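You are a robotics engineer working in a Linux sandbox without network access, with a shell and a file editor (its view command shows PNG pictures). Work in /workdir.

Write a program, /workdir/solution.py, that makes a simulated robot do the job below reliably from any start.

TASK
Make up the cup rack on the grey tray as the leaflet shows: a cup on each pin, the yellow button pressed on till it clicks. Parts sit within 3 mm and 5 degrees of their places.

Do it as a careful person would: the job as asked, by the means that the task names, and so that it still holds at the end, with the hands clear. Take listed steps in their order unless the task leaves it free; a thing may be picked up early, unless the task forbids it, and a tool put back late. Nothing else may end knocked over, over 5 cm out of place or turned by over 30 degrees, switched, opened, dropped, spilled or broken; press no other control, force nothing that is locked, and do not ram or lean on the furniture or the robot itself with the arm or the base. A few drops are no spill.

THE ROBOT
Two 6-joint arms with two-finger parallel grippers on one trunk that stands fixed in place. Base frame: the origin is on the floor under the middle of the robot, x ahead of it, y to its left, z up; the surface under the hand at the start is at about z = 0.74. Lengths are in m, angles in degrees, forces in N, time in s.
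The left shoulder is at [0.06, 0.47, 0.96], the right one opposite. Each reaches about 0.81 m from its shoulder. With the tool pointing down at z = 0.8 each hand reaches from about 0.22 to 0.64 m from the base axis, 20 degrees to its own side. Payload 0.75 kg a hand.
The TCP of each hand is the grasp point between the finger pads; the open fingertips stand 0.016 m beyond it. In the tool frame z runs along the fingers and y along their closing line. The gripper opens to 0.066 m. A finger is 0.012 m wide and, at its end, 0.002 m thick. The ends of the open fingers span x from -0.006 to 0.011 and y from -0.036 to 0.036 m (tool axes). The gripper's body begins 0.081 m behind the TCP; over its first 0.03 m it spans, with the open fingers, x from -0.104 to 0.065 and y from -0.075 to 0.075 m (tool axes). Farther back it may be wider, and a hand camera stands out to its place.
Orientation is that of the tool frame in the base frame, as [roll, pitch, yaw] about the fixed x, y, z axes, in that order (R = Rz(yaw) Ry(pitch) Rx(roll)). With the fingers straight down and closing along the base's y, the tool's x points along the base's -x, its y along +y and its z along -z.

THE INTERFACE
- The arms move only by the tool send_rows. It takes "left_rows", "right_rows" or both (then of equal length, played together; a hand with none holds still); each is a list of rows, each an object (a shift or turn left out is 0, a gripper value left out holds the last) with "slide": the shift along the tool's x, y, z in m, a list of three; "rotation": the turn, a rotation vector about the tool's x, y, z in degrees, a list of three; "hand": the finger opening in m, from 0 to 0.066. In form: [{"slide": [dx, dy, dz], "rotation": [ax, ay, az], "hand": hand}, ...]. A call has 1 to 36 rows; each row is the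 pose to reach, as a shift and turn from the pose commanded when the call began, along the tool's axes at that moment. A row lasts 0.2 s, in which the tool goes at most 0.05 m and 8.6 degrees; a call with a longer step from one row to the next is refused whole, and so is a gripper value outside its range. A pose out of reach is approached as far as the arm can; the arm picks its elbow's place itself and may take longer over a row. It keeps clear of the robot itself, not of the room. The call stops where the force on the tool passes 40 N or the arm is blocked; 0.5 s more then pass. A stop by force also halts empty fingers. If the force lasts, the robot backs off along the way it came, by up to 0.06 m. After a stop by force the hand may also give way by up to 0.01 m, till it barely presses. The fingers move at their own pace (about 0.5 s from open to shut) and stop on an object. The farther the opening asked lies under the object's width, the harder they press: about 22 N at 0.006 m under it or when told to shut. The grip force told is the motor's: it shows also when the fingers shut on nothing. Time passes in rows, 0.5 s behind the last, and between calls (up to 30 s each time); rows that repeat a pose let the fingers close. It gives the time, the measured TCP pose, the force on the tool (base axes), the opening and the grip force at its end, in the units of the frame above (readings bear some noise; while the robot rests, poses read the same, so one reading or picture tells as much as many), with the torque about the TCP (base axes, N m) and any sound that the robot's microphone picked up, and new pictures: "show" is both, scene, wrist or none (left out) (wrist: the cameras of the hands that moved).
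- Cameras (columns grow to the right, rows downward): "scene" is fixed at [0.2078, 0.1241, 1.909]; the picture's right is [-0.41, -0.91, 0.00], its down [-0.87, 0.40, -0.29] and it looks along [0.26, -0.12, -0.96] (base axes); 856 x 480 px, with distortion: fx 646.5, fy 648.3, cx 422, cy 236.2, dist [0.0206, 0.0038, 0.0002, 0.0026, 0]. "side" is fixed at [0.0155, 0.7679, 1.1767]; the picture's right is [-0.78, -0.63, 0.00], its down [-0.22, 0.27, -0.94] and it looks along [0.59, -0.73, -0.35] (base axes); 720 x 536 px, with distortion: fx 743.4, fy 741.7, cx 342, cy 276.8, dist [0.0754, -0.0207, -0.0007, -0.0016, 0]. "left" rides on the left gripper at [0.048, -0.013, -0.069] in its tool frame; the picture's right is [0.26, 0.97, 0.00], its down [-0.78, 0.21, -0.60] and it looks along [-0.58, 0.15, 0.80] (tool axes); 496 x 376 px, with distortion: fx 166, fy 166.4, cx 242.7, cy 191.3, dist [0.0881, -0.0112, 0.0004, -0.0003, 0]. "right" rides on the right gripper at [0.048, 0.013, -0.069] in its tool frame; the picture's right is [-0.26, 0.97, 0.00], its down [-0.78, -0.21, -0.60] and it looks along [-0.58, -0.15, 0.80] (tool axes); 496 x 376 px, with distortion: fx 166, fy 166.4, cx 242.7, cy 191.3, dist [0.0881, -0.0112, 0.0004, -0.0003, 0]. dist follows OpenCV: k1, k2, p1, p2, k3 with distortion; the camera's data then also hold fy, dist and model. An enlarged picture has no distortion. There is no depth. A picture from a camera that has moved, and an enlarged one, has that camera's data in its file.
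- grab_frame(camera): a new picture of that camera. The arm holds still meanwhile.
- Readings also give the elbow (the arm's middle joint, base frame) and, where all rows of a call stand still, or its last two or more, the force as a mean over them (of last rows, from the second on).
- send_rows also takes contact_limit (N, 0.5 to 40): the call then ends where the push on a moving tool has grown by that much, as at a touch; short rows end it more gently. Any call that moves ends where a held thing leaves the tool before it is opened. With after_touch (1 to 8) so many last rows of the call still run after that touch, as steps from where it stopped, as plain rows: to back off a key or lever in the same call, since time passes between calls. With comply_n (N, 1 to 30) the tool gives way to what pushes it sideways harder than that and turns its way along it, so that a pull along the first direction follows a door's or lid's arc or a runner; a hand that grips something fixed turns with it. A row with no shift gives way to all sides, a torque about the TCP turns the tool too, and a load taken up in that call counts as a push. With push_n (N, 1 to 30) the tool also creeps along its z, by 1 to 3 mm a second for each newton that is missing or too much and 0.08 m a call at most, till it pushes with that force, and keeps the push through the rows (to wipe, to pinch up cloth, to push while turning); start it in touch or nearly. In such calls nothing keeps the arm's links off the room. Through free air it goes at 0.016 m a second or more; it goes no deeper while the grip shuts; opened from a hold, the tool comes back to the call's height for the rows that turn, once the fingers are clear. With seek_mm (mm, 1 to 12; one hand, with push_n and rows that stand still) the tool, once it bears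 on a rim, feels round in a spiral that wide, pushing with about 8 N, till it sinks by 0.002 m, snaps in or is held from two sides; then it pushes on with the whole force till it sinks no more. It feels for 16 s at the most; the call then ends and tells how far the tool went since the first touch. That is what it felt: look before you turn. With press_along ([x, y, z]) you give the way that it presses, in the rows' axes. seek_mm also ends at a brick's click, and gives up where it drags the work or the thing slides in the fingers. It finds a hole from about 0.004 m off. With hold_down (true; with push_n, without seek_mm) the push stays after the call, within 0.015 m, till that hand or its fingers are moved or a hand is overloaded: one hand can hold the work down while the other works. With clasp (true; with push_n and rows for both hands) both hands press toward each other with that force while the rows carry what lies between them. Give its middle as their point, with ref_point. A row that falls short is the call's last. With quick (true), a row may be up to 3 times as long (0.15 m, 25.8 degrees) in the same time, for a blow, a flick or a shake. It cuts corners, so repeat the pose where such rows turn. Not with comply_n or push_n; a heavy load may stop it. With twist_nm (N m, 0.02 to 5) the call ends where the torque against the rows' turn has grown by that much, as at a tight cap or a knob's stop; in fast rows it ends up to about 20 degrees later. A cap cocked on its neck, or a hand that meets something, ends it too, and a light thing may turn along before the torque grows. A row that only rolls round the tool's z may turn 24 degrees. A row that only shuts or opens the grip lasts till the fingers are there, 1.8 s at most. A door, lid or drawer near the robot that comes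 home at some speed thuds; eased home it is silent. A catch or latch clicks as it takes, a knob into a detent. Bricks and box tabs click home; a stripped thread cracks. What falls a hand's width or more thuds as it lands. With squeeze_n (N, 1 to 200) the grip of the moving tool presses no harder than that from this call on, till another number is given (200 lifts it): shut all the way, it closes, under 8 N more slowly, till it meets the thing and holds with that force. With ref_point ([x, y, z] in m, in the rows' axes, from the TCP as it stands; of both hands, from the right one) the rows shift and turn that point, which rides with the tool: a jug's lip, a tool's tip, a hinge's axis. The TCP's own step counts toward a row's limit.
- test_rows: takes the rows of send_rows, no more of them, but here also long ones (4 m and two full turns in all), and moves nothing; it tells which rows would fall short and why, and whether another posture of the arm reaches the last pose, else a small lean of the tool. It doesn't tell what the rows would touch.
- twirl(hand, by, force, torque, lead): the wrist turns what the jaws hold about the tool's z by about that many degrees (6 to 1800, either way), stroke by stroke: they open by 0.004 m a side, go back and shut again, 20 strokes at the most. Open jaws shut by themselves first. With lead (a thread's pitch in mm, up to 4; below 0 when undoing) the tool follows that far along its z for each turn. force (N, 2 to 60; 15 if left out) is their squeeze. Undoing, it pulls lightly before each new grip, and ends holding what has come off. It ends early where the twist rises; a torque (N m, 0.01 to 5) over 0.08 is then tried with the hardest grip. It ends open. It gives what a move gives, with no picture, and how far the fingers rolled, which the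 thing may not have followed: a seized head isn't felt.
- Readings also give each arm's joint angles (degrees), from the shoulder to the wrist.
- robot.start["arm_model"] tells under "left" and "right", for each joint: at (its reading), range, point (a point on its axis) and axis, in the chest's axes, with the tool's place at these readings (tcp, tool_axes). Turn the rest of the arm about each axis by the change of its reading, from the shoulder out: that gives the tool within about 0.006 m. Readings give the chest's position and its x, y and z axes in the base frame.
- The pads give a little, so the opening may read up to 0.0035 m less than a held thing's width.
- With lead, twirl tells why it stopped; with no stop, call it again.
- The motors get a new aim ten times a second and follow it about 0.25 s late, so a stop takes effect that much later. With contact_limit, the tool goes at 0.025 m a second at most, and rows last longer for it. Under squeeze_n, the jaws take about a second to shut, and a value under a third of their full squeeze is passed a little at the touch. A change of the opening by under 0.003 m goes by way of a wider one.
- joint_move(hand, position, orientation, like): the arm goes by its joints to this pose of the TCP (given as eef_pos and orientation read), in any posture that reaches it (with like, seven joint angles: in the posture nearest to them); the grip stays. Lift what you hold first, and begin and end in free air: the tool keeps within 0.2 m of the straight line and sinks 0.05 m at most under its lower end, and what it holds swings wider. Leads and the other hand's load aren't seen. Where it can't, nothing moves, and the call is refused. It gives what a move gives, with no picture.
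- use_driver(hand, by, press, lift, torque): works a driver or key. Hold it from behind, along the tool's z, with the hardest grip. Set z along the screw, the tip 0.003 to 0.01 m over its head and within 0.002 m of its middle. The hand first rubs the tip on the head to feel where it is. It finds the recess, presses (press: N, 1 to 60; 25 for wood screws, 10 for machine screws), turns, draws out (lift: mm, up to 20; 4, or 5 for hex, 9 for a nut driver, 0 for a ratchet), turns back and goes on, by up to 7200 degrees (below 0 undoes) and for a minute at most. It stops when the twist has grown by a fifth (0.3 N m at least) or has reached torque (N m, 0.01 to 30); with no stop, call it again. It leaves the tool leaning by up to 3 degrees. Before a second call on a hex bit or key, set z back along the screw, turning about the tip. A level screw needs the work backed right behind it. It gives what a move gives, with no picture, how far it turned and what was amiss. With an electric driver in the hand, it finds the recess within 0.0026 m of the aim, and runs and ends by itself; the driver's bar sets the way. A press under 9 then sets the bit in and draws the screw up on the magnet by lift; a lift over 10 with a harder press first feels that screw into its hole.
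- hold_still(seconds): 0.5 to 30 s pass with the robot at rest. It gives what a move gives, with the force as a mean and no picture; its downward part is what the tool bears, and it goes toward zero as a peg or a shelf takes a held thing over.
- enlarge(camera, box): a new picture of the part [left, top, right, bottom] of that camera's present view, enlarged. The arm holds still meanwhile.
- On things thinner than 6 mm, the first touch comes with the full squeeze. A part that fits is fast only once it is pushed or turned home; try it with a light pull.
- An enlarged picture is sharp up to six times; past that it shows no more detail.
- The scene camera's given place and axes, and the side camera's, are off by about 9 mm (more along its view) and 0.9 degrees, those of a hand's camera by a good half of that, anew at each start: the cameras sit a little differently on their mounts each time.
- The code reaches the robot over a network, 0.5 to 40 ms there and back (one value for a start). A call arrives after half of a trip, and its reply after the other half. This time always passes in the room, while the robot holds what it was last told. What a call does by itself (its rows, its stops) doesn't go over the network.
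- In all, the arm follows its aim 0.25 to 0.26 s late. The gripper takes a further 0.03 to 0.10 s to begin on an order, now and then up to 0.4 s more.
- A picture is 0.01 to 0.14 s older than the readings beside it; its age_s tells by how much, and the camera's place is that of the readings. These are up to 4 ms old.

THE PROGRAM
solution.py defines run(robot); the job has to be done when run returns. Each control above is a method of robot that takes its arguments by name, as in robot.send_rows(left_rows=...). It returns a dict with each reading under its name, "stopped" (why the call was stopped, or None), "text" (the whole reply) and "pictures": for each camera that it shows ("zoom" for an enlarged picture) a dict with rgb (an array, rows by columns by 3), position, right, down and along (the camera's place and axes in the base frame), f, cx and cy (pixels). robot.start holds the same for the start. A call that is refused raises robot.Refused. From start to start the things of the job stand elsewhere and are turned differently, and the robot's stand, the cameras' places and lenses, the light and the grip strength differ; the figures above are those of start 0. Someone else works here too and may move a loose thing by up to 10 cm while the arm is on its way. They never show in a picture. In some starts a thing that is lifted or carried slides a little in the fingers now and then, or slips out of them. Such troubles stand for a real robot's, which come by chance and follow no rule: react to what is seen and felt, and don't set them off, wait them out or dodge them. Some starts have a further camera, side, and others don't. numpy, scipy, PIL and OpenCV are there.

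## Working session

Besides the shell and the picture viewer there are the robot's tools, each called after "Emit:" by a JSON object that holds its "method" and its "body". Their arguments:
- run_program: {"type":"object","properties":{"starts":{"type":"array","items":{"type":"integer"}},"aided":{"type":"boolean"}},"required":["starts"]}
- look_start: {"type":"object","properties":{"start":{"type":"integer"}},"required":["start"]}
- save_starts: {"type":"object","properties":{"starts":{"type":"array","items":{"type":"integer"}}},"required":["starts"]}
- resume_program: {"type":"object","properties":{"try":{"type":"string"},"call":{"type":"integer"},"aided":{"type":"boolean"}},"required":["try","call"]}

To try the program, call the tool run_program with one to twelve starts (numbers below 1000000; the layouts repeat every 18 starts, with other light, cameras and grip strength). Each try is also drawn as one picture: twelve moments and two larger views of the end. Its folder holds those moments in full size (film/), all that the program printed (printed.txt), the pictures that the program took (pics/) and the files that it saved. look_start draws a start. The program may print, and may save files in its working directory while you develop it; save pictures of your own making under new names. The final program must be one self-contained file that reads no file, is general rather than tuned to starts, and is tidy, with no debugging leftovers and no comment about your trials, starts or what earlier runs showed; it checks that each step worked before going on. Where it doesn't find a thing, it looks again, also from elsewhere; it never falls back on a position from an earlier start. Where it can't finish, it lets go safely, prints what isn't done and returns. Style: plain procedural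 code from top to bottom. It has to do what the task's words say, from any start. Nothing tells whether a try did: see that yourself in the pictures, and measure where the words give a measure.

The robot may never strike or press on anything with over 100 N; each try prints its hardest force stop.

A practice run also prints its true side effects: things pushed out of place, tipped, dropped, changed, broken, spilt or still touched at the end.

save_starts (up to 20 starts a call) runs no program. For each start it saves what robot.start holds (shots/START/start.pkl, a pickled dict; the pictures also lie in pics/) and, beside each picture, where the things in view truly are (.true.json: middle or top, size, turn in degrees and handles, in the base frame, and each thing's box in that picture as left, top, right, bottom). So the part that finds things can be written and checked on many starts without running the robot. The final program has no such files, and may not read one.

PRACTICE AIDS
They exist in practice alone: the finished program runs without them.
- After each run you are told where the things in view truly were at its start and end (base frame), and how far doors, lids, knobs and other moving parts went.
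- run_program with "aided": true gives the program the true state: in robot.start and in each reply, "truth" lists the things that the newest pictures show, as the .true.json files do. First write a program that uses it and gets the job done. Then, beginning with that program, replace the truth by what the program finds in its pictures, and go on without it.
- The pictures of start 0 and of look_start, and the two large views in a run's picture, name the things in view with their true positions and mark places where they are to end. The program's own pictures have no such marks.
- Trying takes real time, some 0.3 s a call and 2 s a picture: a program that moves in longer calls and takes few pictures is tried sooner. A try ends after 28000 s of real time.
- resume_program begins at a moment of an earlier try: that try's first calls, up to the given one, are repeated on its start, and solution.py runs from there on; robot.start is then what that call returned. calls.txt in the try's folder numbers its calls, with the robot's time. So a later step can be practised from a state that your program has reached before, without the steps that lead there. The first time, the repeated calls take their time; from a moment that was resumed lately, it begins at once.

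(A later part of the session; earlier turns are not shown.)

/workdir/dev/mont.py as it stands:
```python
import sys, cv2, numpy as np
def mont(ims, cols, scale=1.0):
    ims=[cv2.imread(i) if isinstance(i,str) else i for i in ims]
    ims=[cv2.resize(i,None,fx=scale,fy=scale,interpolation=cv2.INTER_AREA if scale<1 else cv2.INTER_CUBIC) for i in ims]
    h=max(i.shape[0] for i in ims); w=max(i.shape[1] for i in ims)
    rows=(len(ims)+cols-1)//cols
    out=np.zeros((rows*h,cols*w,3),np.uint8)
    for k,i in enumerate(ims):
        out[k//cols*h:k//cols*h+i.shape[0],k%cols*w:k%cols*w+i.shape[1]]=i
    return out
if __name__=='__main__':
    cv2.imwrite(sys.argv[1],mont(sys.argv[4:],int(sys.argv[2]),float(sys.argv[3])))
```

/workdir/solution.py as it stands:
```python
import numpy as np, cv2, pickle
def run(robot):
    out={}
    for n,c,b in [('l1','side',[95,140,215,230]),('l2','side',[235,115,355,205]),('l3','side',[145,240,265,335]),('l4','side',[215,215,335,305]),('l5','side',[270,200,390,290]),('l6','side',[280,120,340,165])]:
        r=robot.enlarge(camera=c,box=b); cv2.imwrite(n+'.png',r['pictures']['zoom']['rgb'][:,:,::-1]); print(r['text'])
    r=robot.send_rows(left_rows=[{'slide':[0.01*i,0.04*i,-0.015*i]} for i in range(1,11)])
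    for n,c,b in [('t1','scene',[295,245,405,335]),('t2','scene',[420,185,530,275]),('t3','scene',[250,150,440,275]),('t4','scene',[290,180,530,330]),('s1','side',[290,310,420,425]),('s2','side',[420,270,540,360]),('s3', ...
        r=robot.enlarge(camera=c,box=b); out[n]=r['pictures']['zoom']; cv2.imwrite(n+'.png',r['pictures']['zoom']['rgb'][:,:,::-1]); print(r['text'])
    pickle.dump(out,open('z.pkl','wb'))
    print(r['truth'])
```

View /workdir/dev/a.png

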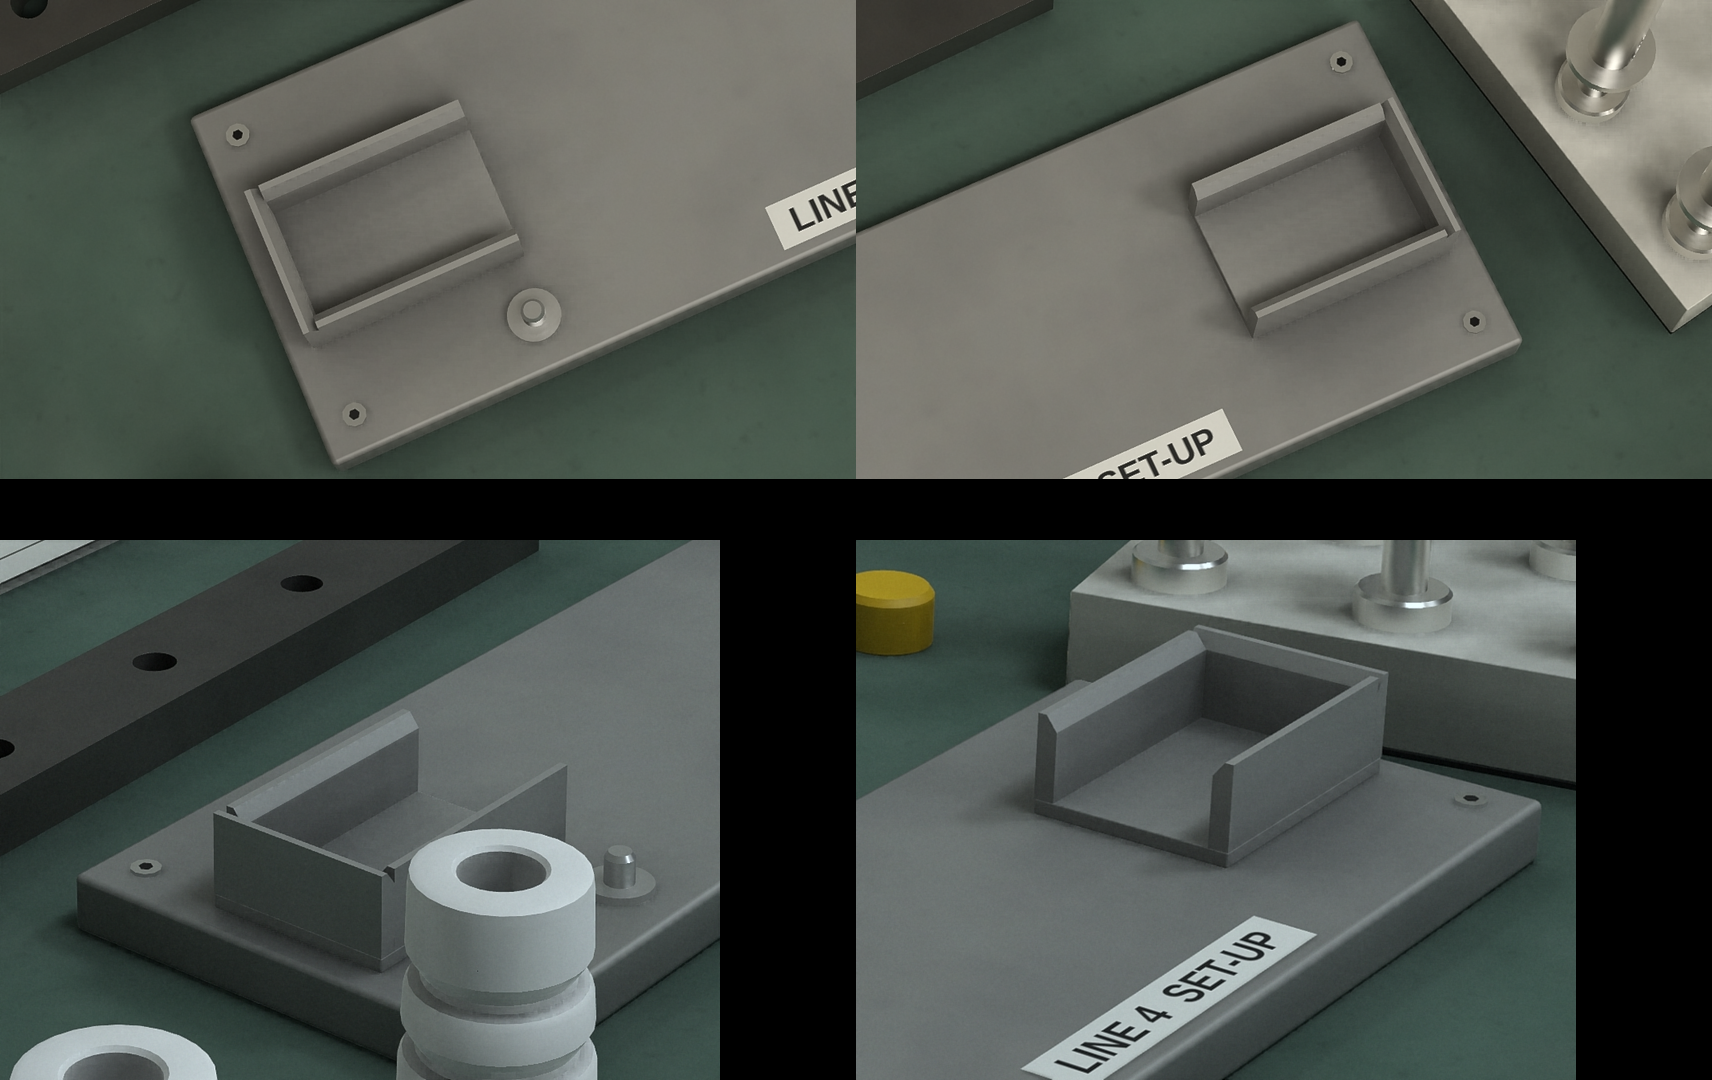

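```bash
cd /workdir; cat > dev/ba.py <<'E'
import pickle, numpy as np
from scipy.optimize import least_squares
from scipy.spatial.transform import Rotation as Rot
Z=pickle.load(open('runs/004_start0/z.pkl','rb'))
names=dict(zt=.016,sx=.053,sy=.173,ux=-.044,uy=.11,uz=.028,lx0=-.06,lx1=-.045,ly0=-.07,ly1=.03,cw=.026,cy0=.11,cy1=.176,cx=0.)
def pts(q):
    H=.042
    return [('t1',(q['sx'],q['sy'],q['zt']),(237.5,134.5)),('s1',(q['sx'],q['sy'],q['zt']),(145.5,326.5)),('t1',(-q['sx'],q['sy'],q['zt']),(354,414)),('t2',(q['sx'],-q['sy'],q['zt']),(485,61.5)),('t2',(-q['sx'],-q['sy'],q['zt']),(618.5,321.5)),('s2',(-q['sx'],-q['sy'],q['zt']),(615,258.5)),
    ('t1',(q['ux'],q['uy'],q['uz']),(534,310.5)),('s1',(q['ux'],q['uy'],q['uz']),(620,312)),
    ('t1',(q['lx1'],q['ly1'],q['zt']),(765.5,207.5)),('t1',(q['lx0'],q['ly1'],q['zt']),(784,249.5)),('t2',(q['lx1'],q['ly0'],q['zt']),(367,409)),('t2',(q['lx0'],q['ly0'],q['zt']),(386.5,449.5)),('s2',(q['lx1'],q['ly0'],q['zt']),(398,376)),('s2',(q['lx0'],q['ly0'],q['zt']),(460,395)),('s2',(q['lx1'],q['ly1'],q['zt']),(165,529)),
    ('s2',(q['cx']-q['cw'],-q['cy0'],H),(378,224)),('s2',(q['cx']-q['cw'],-q['cy0'],q['zt']),(371,327)),('t2',(q['cx']-q['cw'],-q['cy0'],q['zt']),(397.5,337)),('s2',(q['cx']+q['cw'],-q['cy0'],H),(183,173)),('t2',(q['cx']+q['cw'],-q['cy0'],H),(335,183)),
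    ('s2',(q['cx']-q['cw'],-q['cy1'],H),(532,133)),('t2',(q['cx']-q['cw'],-q['cy1'],H),(604,231)),('t2',(q['cx']+q['cw'],-q['cy1'],H),(534,99)),
    ('s1',(q['cx']+q['cw'],q['cy1'],H),(214,273)),('t1',(q['cx']+q['cw'],q['cy1'],H),(244.5,191)),('s1',(q['cx']-q['cw'],q['cy1'],H),(382,337)),('t1',(q['cx']-q['cw'],q['cy1'],H),(304,333)),
    ('t1',(q['cx']+q['cw'],q['cy0'],H),(458.5,100)),('s1',(q['cx']+q['cw'],q['cy0'],H),(405,170)),('t1',(q['cx']-q['cw'],q['cy0'],H),(519,240)),('s1',(q['cx']-q['cw'],q['cy0'],H),(567,224)),
    ('t1',(.065,.185,q['zt']-.002),(190,118)),('t2',(.065,-.185,q['zt']-.002),(502,20)),('t2',(-.065,-.185,q['zt']-.002),(667,343)),('t1',(-.065,.185,q['zt']-.002),(336,465)),('s1',(.065,.185,0),(77,387)),('s2',(-.065,-.185,0),(683,321))]
def cam(n,x):
    c=Z[n]; d=x[:6] if n[0]=='t' else x[6:12]
    R=np.array([c['right'],c['down'],c['along']])@Rot.from_rotvec(d[:3]).as_matrix()
    return R,c['position']+d[3:],c
def res(x):
    q=dict(zip(names,x[12:])); r=[]
    for n,P,uv in pts(q):
        R,p,c=cam(n,x); v=R@(np.array(P)+[.488,.01,.74]-p)
        r+=[c['f']*v[0]/v[2]+c['cx']-uv[0],c['f']*v[1]/v[2]+c['cy']-uv[1]]
    return np.r_[r,x[:12]/.01]
s=least_squares(res,np.r_[np.zeros(12),list(names.values())],x_scale=.001,loss='soft_l1')
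print(np.round(s.x[:12],4)); print({k:round(v*1e3,2) for k,v in zip(names,s.x[12:])}); print(np.round(s.fun,1))
for n in Z:
    R,p,c=cam(n,s.x); c['R']=R;c['p']=p
pickle.dump(Z,open('dev/z0.pkl','wb'))
E
python3 dev/ba.py; cd runs/004_start0;  python3 ../../dev/mont.py ../../dev/a.png 2 1 t3.png s3.png s4.png s6.png
```

```text
[ 0.0067  0.0006 -0.0027  0.0006  0.0021 -0.0124  0.0004 -0.0009 -0.0082
 -0.0033  0.001   0.0014]
{'zt': np.float64(16.56), 'sx': np.float64(52.17), 'sy': np.float64(172.62), 'ux': np.float64(-46.4), 'uy': np.float64(104.98), 'uz': np.float64(26.2), 'lx0': np.float64(-60.06), 'lx1': np.float64(-44.44), 'ly0': np.float64(-80.23), 'ly1': np.float64(20.0), 'cw': np.float64(26.05), 'cy0': np.float64(100.23), 'cy1': np.float64(176.15), 'cx': np.float64(-0.08)}
[ 0.3  0.2  0.3  0.7  0.1  0.2  0.8  0.4  0.2  0.5  0.2  1.9 -0.6 -0.5
  0.6  0.1 -0.2  0.4  0.3 -0.1 -0.7  0.2 -0.4  0.3  0.4 -0.6  0.2 -1.3
 -0.3 -0.3 -0.1  2.  -0.3 -0.1 -1.4  1.8  0.7 -0.5  0.7  1.1  0.4 -0.
 -0.1 -1.1  1.9 -1.3  0.7 -0.6  0.8  0.1 -0.1 -0.2  0.4  0.5 -0.5 -0.6
 -1.7 -1.2  0.1 -0.5 -0.3  1.5  0.9 -0.8 -1.2 -0.7 -0.2 -0.9 -1.3  0.8
 -0.3  0.7 -1.8 -0.1  0.7  0.1 -0.3  0.1  0.2 -1.2  0.  -0.1 -0.8 -0.3
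  0.1  0.1]
```

View /workdir/dev/a.png

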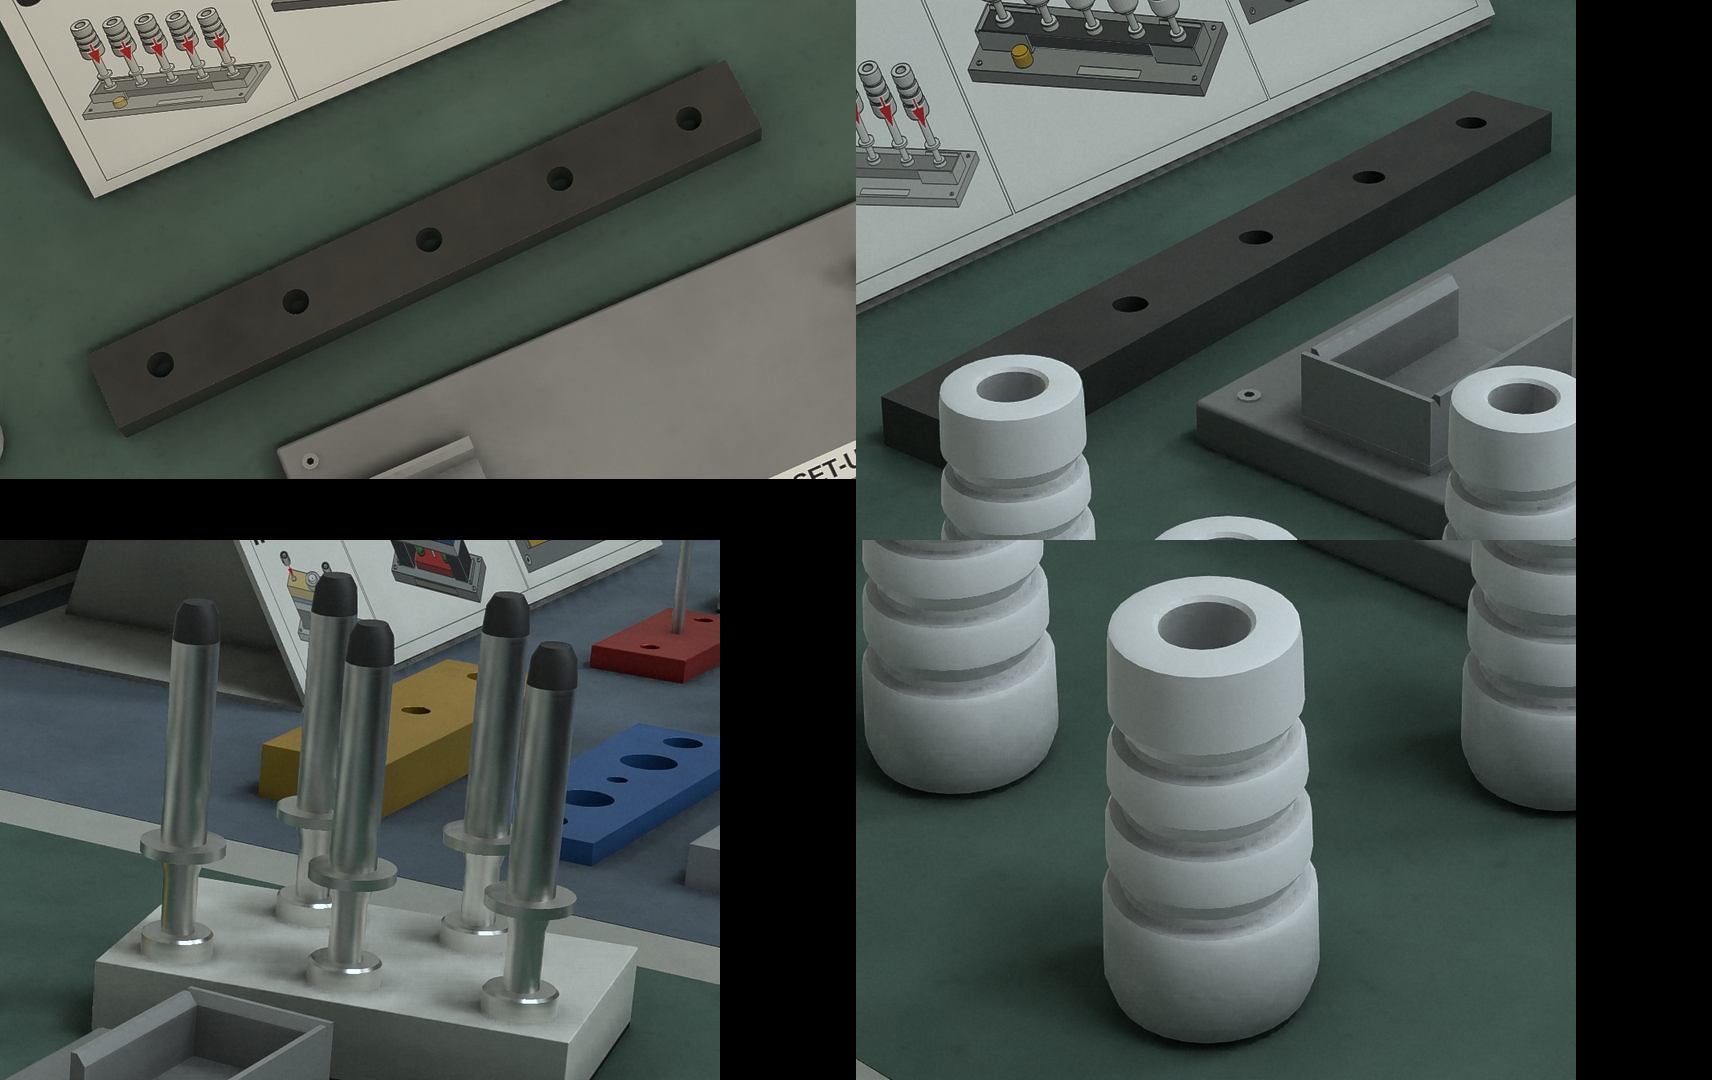

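```bash
cd /workdir; cat > dev/prof.py <<'E'
import pickle, numpy as np, cv2
Z=pickle.load(open('dev/z0.pkl','rb'))
def ray(c,u,v):
    d=c['R'].T@np.array([(u-c['cx'])/c['f'],(v-c['cy'])/c['f'],1]); return d/np.linalg.norm(d)
def onz(c,u,v,z):
    d=ray(c,u,v); return c['p']+d*(z-c['p'][2])/d[2]
def rect(n,ax,z0,z1,w,s=7):
    c=Z[n]; ax=np.array([*ax,0.]); d=ax-c['p']; d[2]=0; d/=np.linalg.norm(d); e=np.array([d[1],-d[0],0])
    zz=np.arange(z1,z0,-.001/s); xx=np.arange(-w,w,.001/s)
    P=ax+xx[None,:,None]*e+zz[:,None,None]*np.array([0,0,1])
    V=(P-c['p'])@c['R'].T
    im=cv2.remap(c['rgb'][:,:,::-1],(c['f']*V[...,0]/V[...,2]+c['cx']).astype('f4'),(c['f']*V[...,1]/V[...,2]+c['cy']).astype('f4'),cv2.INTER_CUBIC)
    im=np.ascontiguousarray(im)
    for z in np.arange(np.ceil(z0*100)/100,z1,.005):
        y=int(round((z1-z)*1000*s)); cv2.line(im,(0,y),(12,y),(0,255,255)); cv2.line(im,(im.shape[1]-12,y),(im.shape[1],y),(0,255,255))
        if round(z*1000)%10==0: cv2.putText(im,str(round(z*1000-740)),(14,y+4),0,.4,(0,255,255))
    for x in np.arange(-.025,.026,.005):
        X=int(round((x+w)*1000*s)); cv2.line(im,(X,0),(X,10),(0,255,255))
    print(n,'elev',np.degrees(np.arctan2(c['p'][2]-(z0+z1)/2,np.linalg.norm((ax-c['p'])[:2]))))
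    return im
c=Z['t3']
for uv in [(160.5,364.5),(295.7,301.5),(429,239.5),(560,178.5),(689,118.3),(147,364.5),(174,364.5)]: print(onz(c,*uv,.758).round(4))
from mont import mont
cv2.imwrite('dev/a.png',mont([rect('s4',(.551,-.222),.755,.905,.03),rect('s4',(.433,-.244),.755,.905,.03),rect('s6',(.401,.347),.72,.85,.035),rect('s1',(.488-.0464,.115),.745,.78,.02,14)],4))
E
python3 dev/prof.py
```

```text
[0.6131 0.2301 0.758 ]
[0.616 0.16  0.758]
[0.6188 0.0897 0.758 ]
[0.6217 0.0196 0.758 ]
[ 0.6246 -0.0506  0.758 ]
[0.6158 0.2359 0.758 ]
[0.6105 0.2242 0.758 ]
s4 elev 17.150064678123815
s4 elev 17.606430529106856
s6 elev 34.41419422250761
s1 elev 27.977749826832834
```

View /workdir/dev/a.png

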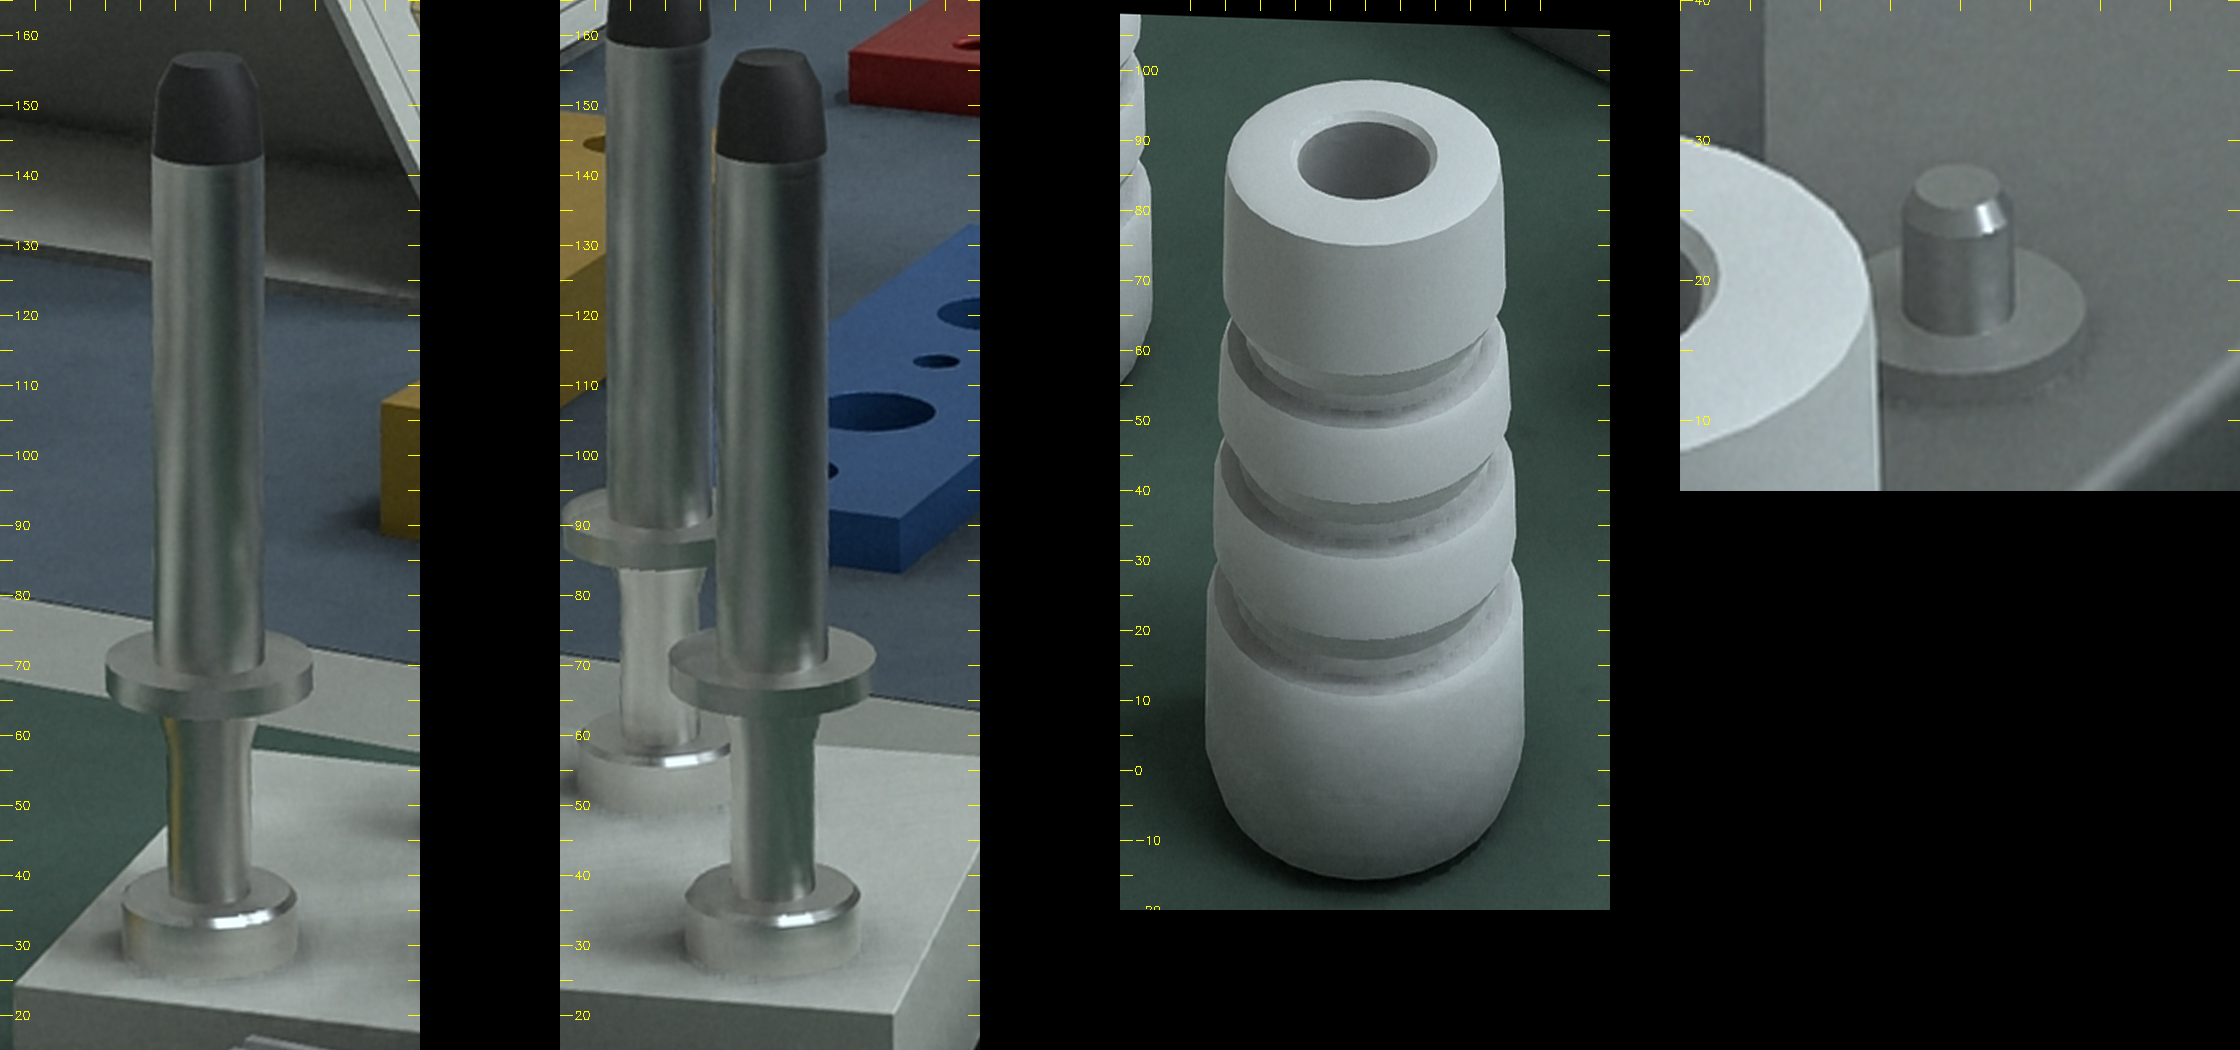

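```bash
cd /workdir; ls -l --time-style=full-iso runs/004_start0/pics | awk '{print $7,$9}' | sed -n '2p;10p;12p;14p;40p'; cat > dev/explib.py <<'E'
import numpy as np, cv2, pickle, time
from scipy.spatial.transform import Rotation as Rot
LOG=[]; CMD={}; LAST={}
def pose(r,h): return np.array(r[h+'_eef_pos']),Rot.from_euler('xyz',r[h+'_orientation'],degrees=True).as_matrix()
def frame(az,lean,roll=0):
    return (Rot.from_euler('z',az,degrees=True)*Rot.from_euler('x',roll,degrees=True)*Rot.from_euler('y',180-lean,degrees=True)).as_matrix()
def init(robot):
    LAST.update(robot.start)
    for h in('left','right'): CMD[h]=(pose(robot.start,h)[0],frame(0,0))
def rec(tag,r):
    LAST.update(r); LOG.append((tag,dict(LAST,pictures=r.get('pictures',{})),dict(CMD),time.time())); return r
def brief(tag,h):
    p,R=pose(LAST,h); print(tag,'t%.1f'%LAST['time'],'p',np.round(p*1e3,1),'err',np.round((p-CMD[h][0])*1e3,1),np.round(Rot.from_matrix(R@CMD[h][1].T).as_rotvec(degrees=True),1),'F',LAST[h+'_wrist_force'],'j',LAST[h+'_joint angles'],'w',LAST[h+'_grip_width'],LAST[h+'_grip_force'],LAST['stopped'] or '')
def go(robot,h,p=None,R=None,hand=None,step=.03,still=1,tag='go',**kw):
    p0,R0=CMD[h]; p=p0 if p is None else np.array(p); R=R0 if R is None else R
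    d=R0.T@(p-p0); w=Rot.from_matrix(R0.T@R).as_rotvec(degrees=True)
    n=int(max(1,np.ceil(np.linalg.norm(d)/step),np.ceil(np.linalg.norm(w)/7)))
    rows=[dict(slide=(d*min(i,n)/n).tolist(),rotation=(w*min(i,n)/n).tolist(),**({} if hand is None else {'hand':hand})) for i in range(1,n+1+still)]
    r=robot.send_rows(**{h+'_rows':rows},**kw); CMD[h]=(p,R); rec(tag,r); brief(tag,h); return r
def settle(robot,h,p,R,n=2,**kw):
    go(robot,h,p,R,**kw)
    for i in range(n):
        q,Q=pose(LAST,h); go(robot,h,CMD[h][0]+p-q,R@Q.T@CMD[h][1],tag=' fix')
def snap(robot,c,box=None,tag='pic'):
    r=robot.enlarge(camera=c,box=box) if box else robot.grab_frame(camera=c)
    rec(tag,r); return list(r['pictures'].values())[0]
def radial(h,p): return np.degrees(np.arctan2(p[1]-(.47 if h=='left' else -.47),p[0]-.06))
def done(): pickle.dump(LOG,open('log.pkl','wb'))
E
cat dev/explib.py - > solution.py <<'E'
def run(robot):
    init(robot); h='left'
    for p,a in [((.45,.12,.95),0),((.488,.08,.92),20),((.488,.01,.92),35),((.488,-.06,.92),50),((.488,.01,.84),35)]:
        p=np.array(p); go(robot,h,p,frame(radial(h,p),a),tag='pose'); snap(robot,h); snap(robot,h,[100,0,400,227])
        if a==0: snap(robot,'side',[330,0,720,290]); snap(robot,'scene',[250,130,520,330])
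    p=np.array([.488,.01,.92]); R=frame(radial(h,p),35); go(robot,h,p,R)
    for ax in range(3):
        for s in [1,1,1,1,1,1,-1,-1,-1,-1,-1,-1]:
            p=p+np.eye(3)[ax]*s*.001; go(robot,h,p,tag='step%d%+d'%(ax,s)); snap(robot,h,[100,0,400,227])
    done()
E
```

```text
00:00:00.000000000 000_left.json
00:00:00.000000000 001_zoom.json
00:00:00.000000000 002_zoom.json
00:00:00.000000000 003_zoom.json
00:00:00.000000000 017_zoom.json
```

Emit:
{"method": "run_program", "body": {"starts": [0]}}

```text
start 0: the program ran to its end; ended at 42 s after 90 calls; force stops 0; side effects: none; picture: runs/005_start0/film.png
truly, at the start (base frame, m): rack bar middle [0.618, 0.09, 0.749], turned -88.0 degrees; mandrel pin middle [0.433, -0.244, 0.824], turned -79.0 degrees; trimmed cup middle [0.619, 0.333, 0.784], turned -4.0 degrees; mandrel pin middle [0.492, -0.233, 0.824], turned -79.0 degrees; trimmed cup middle [0.392, 0.236, 0.784], turned -3.0 degrees; mandrel pin middle [0.551, -0.222, 0.824], turned -79.0 degrees; trimmed cup middle [0.505, 0.319, 0.784], turned 114.0 degrees; mandrel pin middle [0.473, -0.297, 0.824], turned -79.0 degrees; trimmed cup middle [0.401, 0.347, 0.784], turned 14.0 degrees; mandrel pin middle [0.532, -0.286, 0.824], turned -79.0 degrees; trimmed cup middle [0.569, 0.407, 0.784], turned 164.0 degrees; lot button middle [0.629, -0.202, 0.748], turned -2.0 degrees; grey set-up tray middle [0.488, 0.01, 0.761], turned -90.0 degrees; mould base middle [0.488, -0.83, 0.805], turned -90.0 degrees; core plate middle [0.443, -0.58, 0.749], turned -90.0 degrees; stripper plate middle [0.538, -0.58, 0.745], turned -90.0 degrees
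truly, at the end (base frame, m): rack bar middle [0.618, 0.09, 0.749], turned -88.0 degrees; mandrel pin middle [0.433, -0.244, 0.824], turned -79.0 degrees; trimmed cup middle [0.619, 0.333, 0.784], turned -4.0 degrees; mandrel pin middle [0.492, -0.233, 0.824], turned -79.0 degrees; trimmed cup middle [0.392, 0.236, 0.784], turned -3.0 degrees; mandrel pin middle [0.551, -0.222, 0.824], turned -79.0 degrees; trimmed cup middle [0.505, 0.319, 0.784], turned 114.0 degrees; mandrel pin middle [0.473, -0.297, 0.824], turned -79.0 degrees; trimmed cup middle [0.401, 0.347, 0.784], turned 14.0 degrees; mandrel pin middle [0.532, -0.286, 0.824], turned -79.0 degrees; trimmed cup middle [0.569, 0.407, 0.784], turned 164.0 degrees; lot button middle [0.629, -0.202, 0.748], turned -2.0 degrees; grey set-up tray middle [0.488, 0.01, 0.761], turned -90.0 degrees; pin block middle [0.497, -0.262, 0.755], turned -79.0 degrees; leaflet middle [0.809, 0.021, 0.873], turned -89.0 degrees; mould base middle [0.488, -0.83, 0.805], turned -90.0 degrees
F [-1.3, 0.2, -3.3] j [46.8, 36.9, 0.0, 70.9, 0.7, 39.6, -1.1] w 0.066 0.1 
step1-1 t28.3 p [483.8  16.4 904.5] err [ -4.2   3.4 -15.5] [ 1.7  1.7 -0.4] F [-1.4, 2.0, -4.1] j [46.8, 36.9, 0.0, 70.9, 0.7, 39.7, -1.1] w 0.066 0.1 
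step1-1 t29.2 p [484.9  15.2 907.7] err [ -3.1   3.2 -12.3] [ 1.5  1.4 -0.4] F [-3.8, 3.2, -3.2] j [46.8, 36.8, 0.0, 70.4, 0.6, 39.9, -1.1] w 0.066 0.1 
step1-1 t30.1 p [485.8  14.3 910.3] err [-2.2  3.3 -9.7] [ 1.5  1.2 -0.5] F [-4.2, 5.4, -1.8] j [46.8, 36.8, 0.0, 70.0, 0.5, 40.1, -1.1] w 0.066 0.1 
step1-1 t31.1 p [486.3  14.1 910.9] err [-1.7  4.1 -9.1] [ 1.4  1.2 -0.4] F [-4.9, 5.9, -1.6] j [46.8, 36.8, 0.0, 69.9, 0.5, 40.1, -1.0] w 0.066 0.0 
step2+1 t32.0 p [486.3  14.1 911.1] err [-1.7  4.1 -9.9] [ 1.4  1.2 -0.4] F [-3.4, 3.7, -1.8] j [46.8, 36.8, 0.0, 69.9, 0.5, 40.1, -0.9] w 0.066 0.0 
step2+1 t32.9 p [486.   14.3 911. ] err [ -2.    4.3 -11. ] [ 1.5  1.2 -0.4] F [-3.0, 4.6, -1.6] j [46.8, 36.8, 0.0, 69.9, 0.5, 40.3, -0.9] w 0.066 0.0 
step2+1 t33.8 p [485.9  14.4 911.1] err [ -2.1   4.4 -11.9] [ 1.5  1.3 -0.4] F [-1.3, 3.9, -2.6] j [46.8, 36.8, 0.0, 69.8, 0.5, 40.4, -0.9] w 0.066 0.1 
step2+1 t34.8 p [485.5  14.5 911.5] err [ -2.5   4.5 -12.5] [ 1.5  1.4 -0.3] F [-3.2, 5.0, -3.1] j [46.9, 36.8, 0.0, 69.7, 0.4, 40.6, -0.8] w 0.066 0.0 
step2+1 t35.7 p [485.3  14.7 911.5] err [ -2.7   4.7 -13.5] [ 1.6  1.5 -0.3] F [-2.4, 3.2, -3.3] j [46.9, 36.8, 0.0, 69.7, 0.4, 40.8, -0.7] w 0.066 0.0 
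step2+1 t36.6 p [485.7  14.1 912.8] err [ -2.3   4.1 -13.2] [ 1.5  1.4 -0.3] F [-3.3, 5.0, -2.7] j [46.9, 36.8, 0.0, 69.5, 0.4, 40.9, -0.7] w 0.066 0.1 
step2-1 t37.5 p [486.   13.8 913.4] err [ -2.    3.8 -11.6] [ 1.5  1.4 -0.3] F [2.8, -2.2, -1.4] j [46.9, 36.8, 0.0, 69.4, 0.4, 41.0, -0.8] w 0.066 0.0 
step2-1 t38.5 p [485.9  13.7 913.6] err [ -2.1   3.7 -10.4] [ 1.5  1.4 -0.3] F [-2.8, 1.8, -1.9] j [46.9, 36.8, 0.0, 69.4, 0.4, 40.9, -0.8] w 0.066 0.0 
step2-1 t39.4 p [486.1  13.5 913.8] err [-1.9  3.5 -9.2] [ 1.5  1.4 -0.3] F [-1.5, 1.2, 0.2] j [46.9, 36.8, 0.0, 69.4, 0.4, 40.9, -0.8] w 0.066 0.0 
step2-1 t40.3 p [486.8  12.9 914.9] err [-1.2  2.9 -7.1] [ 1.2  1.1 -0.3] F [0.8, -0.5, 0.2] j [46.9, 36.8, 0.0, 69.3, 0.4, 40.5, -0.7] w 0.066 0.1 
step2-1 t41.2 p [486.8  12.9 914.9] err [-1.2  2.9 -6.1] [ 1.2  1.1 -0.3] F [-3.3, 2.7, -0.2] j [46.9, 36.8, 0.0, 69.3, 0.4, 40.5, -0.7] w 0.066 0.1 
step2-1 t42.1 p [486.9  12.7 915. ] err [-1.1  2.7 -5. ] [ 1.1  1.  -0.3] F [-1.8, 1.8, 1.2] j [46.9, 36.8, 0.0, 69.3, 0.4, 40.5, -0.7] w 0.066 0.1
```

```bash
cd /workdir; cat runs/005*/printed.txt | cut -c1-190
```

```text
pose t1.9 p [447.4 121.4 947.7] err [-2.6  1.4 -2.3] [1.1 0.9 0. ] F [-11.1, 8.9, -2.8] j [42.0, 36.5, 0.0, 57.0, -0.2, 87.9, 0.1] w 0.066 0.1 
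pose t3.3 p [487.   83.3 904.9] err [ -1.    3.3 -15.1] [1.5 1.8 0.1] F [10.7, -10.7, -1.1] j [42.2, 35.9, 0.0, 68.2, 0.1, 58.2, -0.1] w 0.066 0.1 
pose t4.6 p [487.8  11.1 919.6] err [-0.2  1.1 -0.4] [0.7 0.8 0.1] F [-0.6, 0.3, 2.3] j [47.0, 36.7, 0.0, 68.7, 0.1, 40.8, 0.0] w 0.066 0.1 
pose t6.0 p [487.1 -55.4 914.7] err [-0.9  4.6 -5.3] [1.4 1.4 0.2] F [-8.8, 9.7, 1.4] j [50.8, 41.8, 0.0, 66.8, 0.5, 23.4, -0.4] w 0.066 0.0 
pose t7.5 p [485.9   9.7 843.7] err [-2.1 -0.3  3.7] [ 0.3  0.4 -0.3] F [0.3, -1.0, 2.0] j [47.2, 42.2, 0.0, 74.3, 0.4, 29.1, -0.5] w 0.066 0.1 
go t8.8 p [483.   13.3 900.5] err [ -5.    3.3 -19.5] [ 2.1  1.9 -0.4] F [1.0, -0.6, -5.4] j [47.1, 37.7, 0.0, 70.1, 0.3, 40.1, -0.6] w 0.066 0.1 
step0+1 t9.8 p [484.   12.5 903.7] err [ -5.    2.5 -16.3] [ 1.9  1.8 -0.4] F [-0.6, 1.3, -5.0] j [47.1, 37.6, 0.0, 69.6, 0.3, 40.4, -0.6] w 0.066 0.0 
step0+1 t10.7 p [484.3  11.6 905. ] err [ -5.7   1.6 -15. ] [ 1.7  1.7 -0.4] F [-0.9, -1.0, -1.3] j [47.1, 37.6, 0.0, 69.5, 0.4, 40.4, -0.6] w 0.066 0.1 
step0+1 t11.6 p [484.8  11.4 906. ] err [ -6.2   1.4 -14. ] [ 1.6  1.6 -0.4] F [-3.4, 2.0, -3.4] j [47.1, 37.6, 0.0, 69.3, 0.4, 40.4, -0.6] w 0.066 0.1 
step0+1 t12.5 p [485.7  10.6 908.7] err [ -6.3   0.6 -11.3] [ 1.4  1.4 -0.4] F [-5.2, 4.4, -2.6] j [47.1, 37.6, 0.0, 69.0, 0.5, 40.4, -0.7] w 0.066 0.0 
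step0+1 t13.4 p [487.1  11.2 909.1] err [ -5.9   1.2 -10.9] [ 1.3  1.4 -0.4] F [-4.0, 4.4, -2.2] j [46.9, 37.6, 0.0, 68.9, 0.6, 40.6, -0.9] w 0.066 0.1 
step0+1 t14.3 p [488.5  10.1 913.3] err [-5.5  0.1 -6.7] [ 1.1  1.1 -0.5] F [-6.7, 5.8, 0.2] j [46.9, 37.5, 0.0, 68.2, 0.7, 40.8, -1.0] w 0.066 0.0 
step0-1 t15.4 p [489.   10.4 913.4] err [-4.   0.4 -6.6] [ 1.1  1.1 -0.4] F [-5.0, 4.2, -0.2] j [46.8, 37.6, 0.0, 68.2, 0.7, 40.8, -1.1] w 0.066 0.0 
step0-1 t16.3 p [489.1  10.3 913.1] err [-2.9  0.3 -6.9] [ 1.   1.1 -0.4] F [2.7, -3.4, 0.9] j [46.8, 37.6, 0.0, 68.2, 0.7, 40.8, -1.0] w 0.066 0.0 
step0-1 t17.2 p [489.1  10.7 911.5] err [-1.9  0.7 -8.5] [ 1.   1.1 -0.5] F [5.0, -5.4, -0.1] j [46.8, 37.6, 0.0, 68.5, 0.6, 40.5, -1.0] w 0.066 0.0 
step0-1 t18.1 p [488.2  11.4 909.6] err [ -1.8   1.4 -10.4] [ 1.2  1.2 -0.5] F [7.0, -8.0, 0.4] j [46.8, 37.6, 0.0, 68.8, 0.6, 40.4, -1.0] w 0.066 0.0 
step0-1 t19.1 p [487.2  12.9 905.7] err [ -1.8   2.9 -14.3] [ 1.5  1.4 -0.4] F [8.6, -8.0, -0.5] j [46.8, 37.6, 0.0, 69.5, 0.5, 40.0, -1.0] w 0.066 0.0 
step0-1 t20.0 p [486.8  13.4 904.8] err [ -1.2   3.4 -15.2] [ 1.7  1.4 -0.4] F [9.4, -9.7, -1.4] j [46.8, 37.6, 0.0, 69.6, 0.5, 40.0, -1.0] w 0.066 0.1 
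step1+1 t20.9 p [486.7  13.4 904.9] err [ -1.3   2.4 -15.1] [ 1.7  1.4 -0.4] F [10.0, -7.9, -1.0] j [46.9, 37.6, 0.0, 69.7, 0.5, 40.0, -1.0] w 0.066 0.1 
step1+1 t21.9 p [485.4  14.2 903.4] err [ -2.6   2.2 -16.6] [ 1.7  1.5 -0.4] F [10.6, -10.8, -3.1] j [46.9, 37.5, 0.0, 70.1, 0.5, 39.9, -1.0] w 0.066 0.0 
step1+1 t22.8 p [485.3  14.2 903.6] err [ -2.7   1.2 -16.4] [ 1.7  1.6 -0.3] F [8.3, -10.4, -1.7] j [46.8, 37.4, 0.0, 70.1, 0.5, 39.8, -1.0] w 0.066 0.1 
step1+1 t23.7 p [485.   14.2 903.4] err [ -3.    0.2 -16.6] [ 1.6  1.6 -0.4] F [9.7, -11.1, -2.1] j [46.8, 37.4, 0.0, 70.1, 0.6, 39.8, -1.0] w 0.066 0.0 
step1+1 t24.6 p [485.   15.  904.4] err [ -3.   -0.  -15.6] [ 1.6  1.6 -0.4] F [10.0, -11.0, -2.3] j [46.8, 37.1, 0.0, 70.5, 0.6, 39.7, -1.0] w 0.066 0.1 
step1+1 t25.5 p [483.8  16.1 904. ] err [ -4.2   0.1 -16. ] [ 1.6  1.6 -0.4] F [9.2, -10.8, -1.8] j [46.8, 36.9, 0.0, 70.9, 0.7, 39.6, -1.1] w 0.066 0.1 
step1-1 t26.4 p [483.8  16.2 904.1] err [ -4.2   1.2 -15.9] [ 1.6  1.6 -0.4] F [5.5, -4.9, -3.0] j [46.8, 36.9, 0.0, 70.9, 0.7, 39.6, -1.1] w 0.066 0.1 
step1-1 t27.4 p [483.7  16.3 904.3] err [ -4.3   2.3 -15.7] [ 1.7  1.7 -0.4] F [-1.3, 0.2, -3.3] j [46.8, 36.9, 0.0, 70.9, 0.7, 39.6, -1.1] w 0.066 0.1 
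step1-1 t28.3 p [483.8  16.4 904.5] err [ -4.2   3.4 -15.5] [ 1.7  1.7 -0.4] F [-1.4, 2.0, -4.1] j [46.8, 36.9, 0.0, 70.9, 0.7, 39.7, -1.1] w 0.066 0.1 
step1-1 t29.2 p [484.9  15.2 907.7] err [ -3.1   3.2 -12.3] [ 1.5  1.4 -0.4] F [-3.8, 3.2, -3.2] j [46.8, 36.8, 0.0, 70.4, 0.6, 39.9, -1.1] w 0.066 0.1 
step1-1 t30.1 p [485.8  14.3 910.3] err [-2.2  3.3 -9.7] [ 1.5  1.2 -0.5] F [-4.2, 5.4, -1.8] j [46.8, 36.8, 0.0, 70.0, 0.5, 40.1, -1.1] w 0.066 0.1 
step1-1 t31.1 p [486.3  14.1 910.9] err [-1.7  4.1 -9.1] [ 1.4  1.2 -0.4] F [-4.9, 5.9, -1.6] j [46.8, 36.8, 0.0, 69.9, 0.5, 40.1, -1.0] w 0.066 0.0 
step2+1 t32.0 p [486.3  14.1 911.1] err [-1.7  4.1 -9.9] [ 1.4  1.2 -0.4] F [-3.4, 3.7, -1.8] j [46.8, 36.8, 0.0, 69.9, 0.5, 40.1, -0.9] w 0.066 0.0 
step2+1 t32.9 p [486.   14.3 911. ] err [ -2.    4.3 -11. ] [ 1.5  1.2 -0.4] F [-3.0, 4.6, -1.6] j [46.8, 36.8, 0.0, 69.9, 0.5, 40.3, -0.9] w 0.066 0.0 
step2+1 t33.8 p [485.9  14.4 911.1] err [ -2.1   4.4 -11.9] [ 1.5  1.3 -0.4] F [-1.3, 3.9, -2.6] j [46.8, 36.8, 0.0, 69.8, 0.5, 40.4, -0.9] w 0.066 0.1 
step2+1 t34.8 p [485.5  14.5 911.5] err [ -2.5   4.5 -12.5] [ 1.5  1.4 -0.3] F [-3.2, 5.0, -3.1] j [46.9, 36.8, 0.0, 69.7, 0.4, 40.6, -0.8] w 0.066 0.0 
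step2+1 t35.7 p [485.3  14.7 911.5] err [ -2.7   4.7 -13.5] [ 1.6  1.5 -0.3] F [-2.4, 3.2, -3.3] j [46.9, 36.8, 0.0, 69.7, 0.4, 40.8, -0.7] w 0.066 0.0 
step2+1 t36.6 p [485.7  14.1 912.8] err [ -2.3   4.1 -13.2] [ 1.5  1.4 -0.3] F [-3.3, 5.0, -2.7] j [46.9, 36.8, 0.0, 69.5, 0.4, 40.9, -0.7] w 0.066 0.1 
step2-1 t37.5 p [486.   13.8 913.4] err [ -2.    3.8 -11.6] [ 1.5  1.4 -0.3] F [2.8, -2.2, -1.4] j [46.9, 36.8, 0.0, 69.4, 0.4, 41.0, -0.8] w 0.066 0.0 
step2-1 t38.5 p [485.9  13.7 913.6] err [ -2.1   3.7 -10.4] [ 1.5  1.4 -0.3] F [-2.8, 1.8, -1.9] j [46.9, 36.8, 0.0, 69.4, 0.4, 40.9, -0.8] w 0.066 0.0 
step2-1 t39.4 p [486.1  13.5 913.8] err [-1.9  3.5 -9.2] [ 1.5  1.4 -0.3] F [-1.5, 1.2, 0.2] j [46.9, 36.8, 0.0, 69.4, 0.4, 40.9, -0.8] w 0.066 0.0 
step2-1 t40.3 p [486.8  12.9 914.9] err [-1.2  2.9 -7.1] [ 1.2  1.1 -0.3] F [0.8, -0.5, 0.2] j [46.9, 36.8, 0.0, 69.3, 0.4, 40.5, -0.7] w 0.066 0.1 
step2-1 t41.2 p [486.8  12.9 914.9] err [-1.2  2.9 -6.1] [ 1.2  1.1 -0.3] F [-3.3, 2.7, -0.2] j [46.9, 36.8, 0.0, 69.3, 0.4, 40.5, -0.7] w 0.066 0.1 
step2-1 t42.1 p [486.9  12.7 915. ] err [-1.1  2.7 -5. ] [ 1.1  1.  -0.3] F [-1.8, 1.8, 1.2] j [46.9, 36.8, 0.0, 69.3, 0.4, 40.5, -0.7] w 0.066 0.1 
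```

```bash
cd /workdir; python3 - <<'E'
import pickle,sys,cv2
sys.path.insert(0,'dev')
from mont import mont
L=pickle.load(open('runs/005_start0/log.pkl','rb'))
P=[(t,list(r['pictures'].values())[0]) for t,r,c,_ in L if r['pictures']]
ims=[p['rgb'][:,:,::-1] for t,p in P[:12]]
cv2.imwrite('dev/a.png',mont([ims[i] for i in (0,4,6,8,1,5,7,9)],4))
cv2.imwrite('dev/b.png',mont(ims[2:4],2))
print([(L[i][0],round(L[i][3]-L[i-1][3],2)) for i in range(1,26)])
E
```

```text
[('pic', 1.06), ('pic', 0.76), ('pic', 2.55), ('pic', 1.36), ('pose', 1.16), ('pic', 0.97), ('pic', 0.73), ('pose', 0.76), ('pic', 0.85), ('pic', 0.77), ('pose', 0.97), ('pic', 1.61), ('pic', 0.71), ('pose', 1.12), ('pic', 0.86), ('pic', 0.69), ('go', 0.88), ('step0+1', 0.61), ('pic', 0.9), ('step0+1', 0.52), ('pic', 0.75), ('step0+1', 0.52), ('pic', 1.07), ('step0+1', 0.49), ('pic', 0.65)]
```

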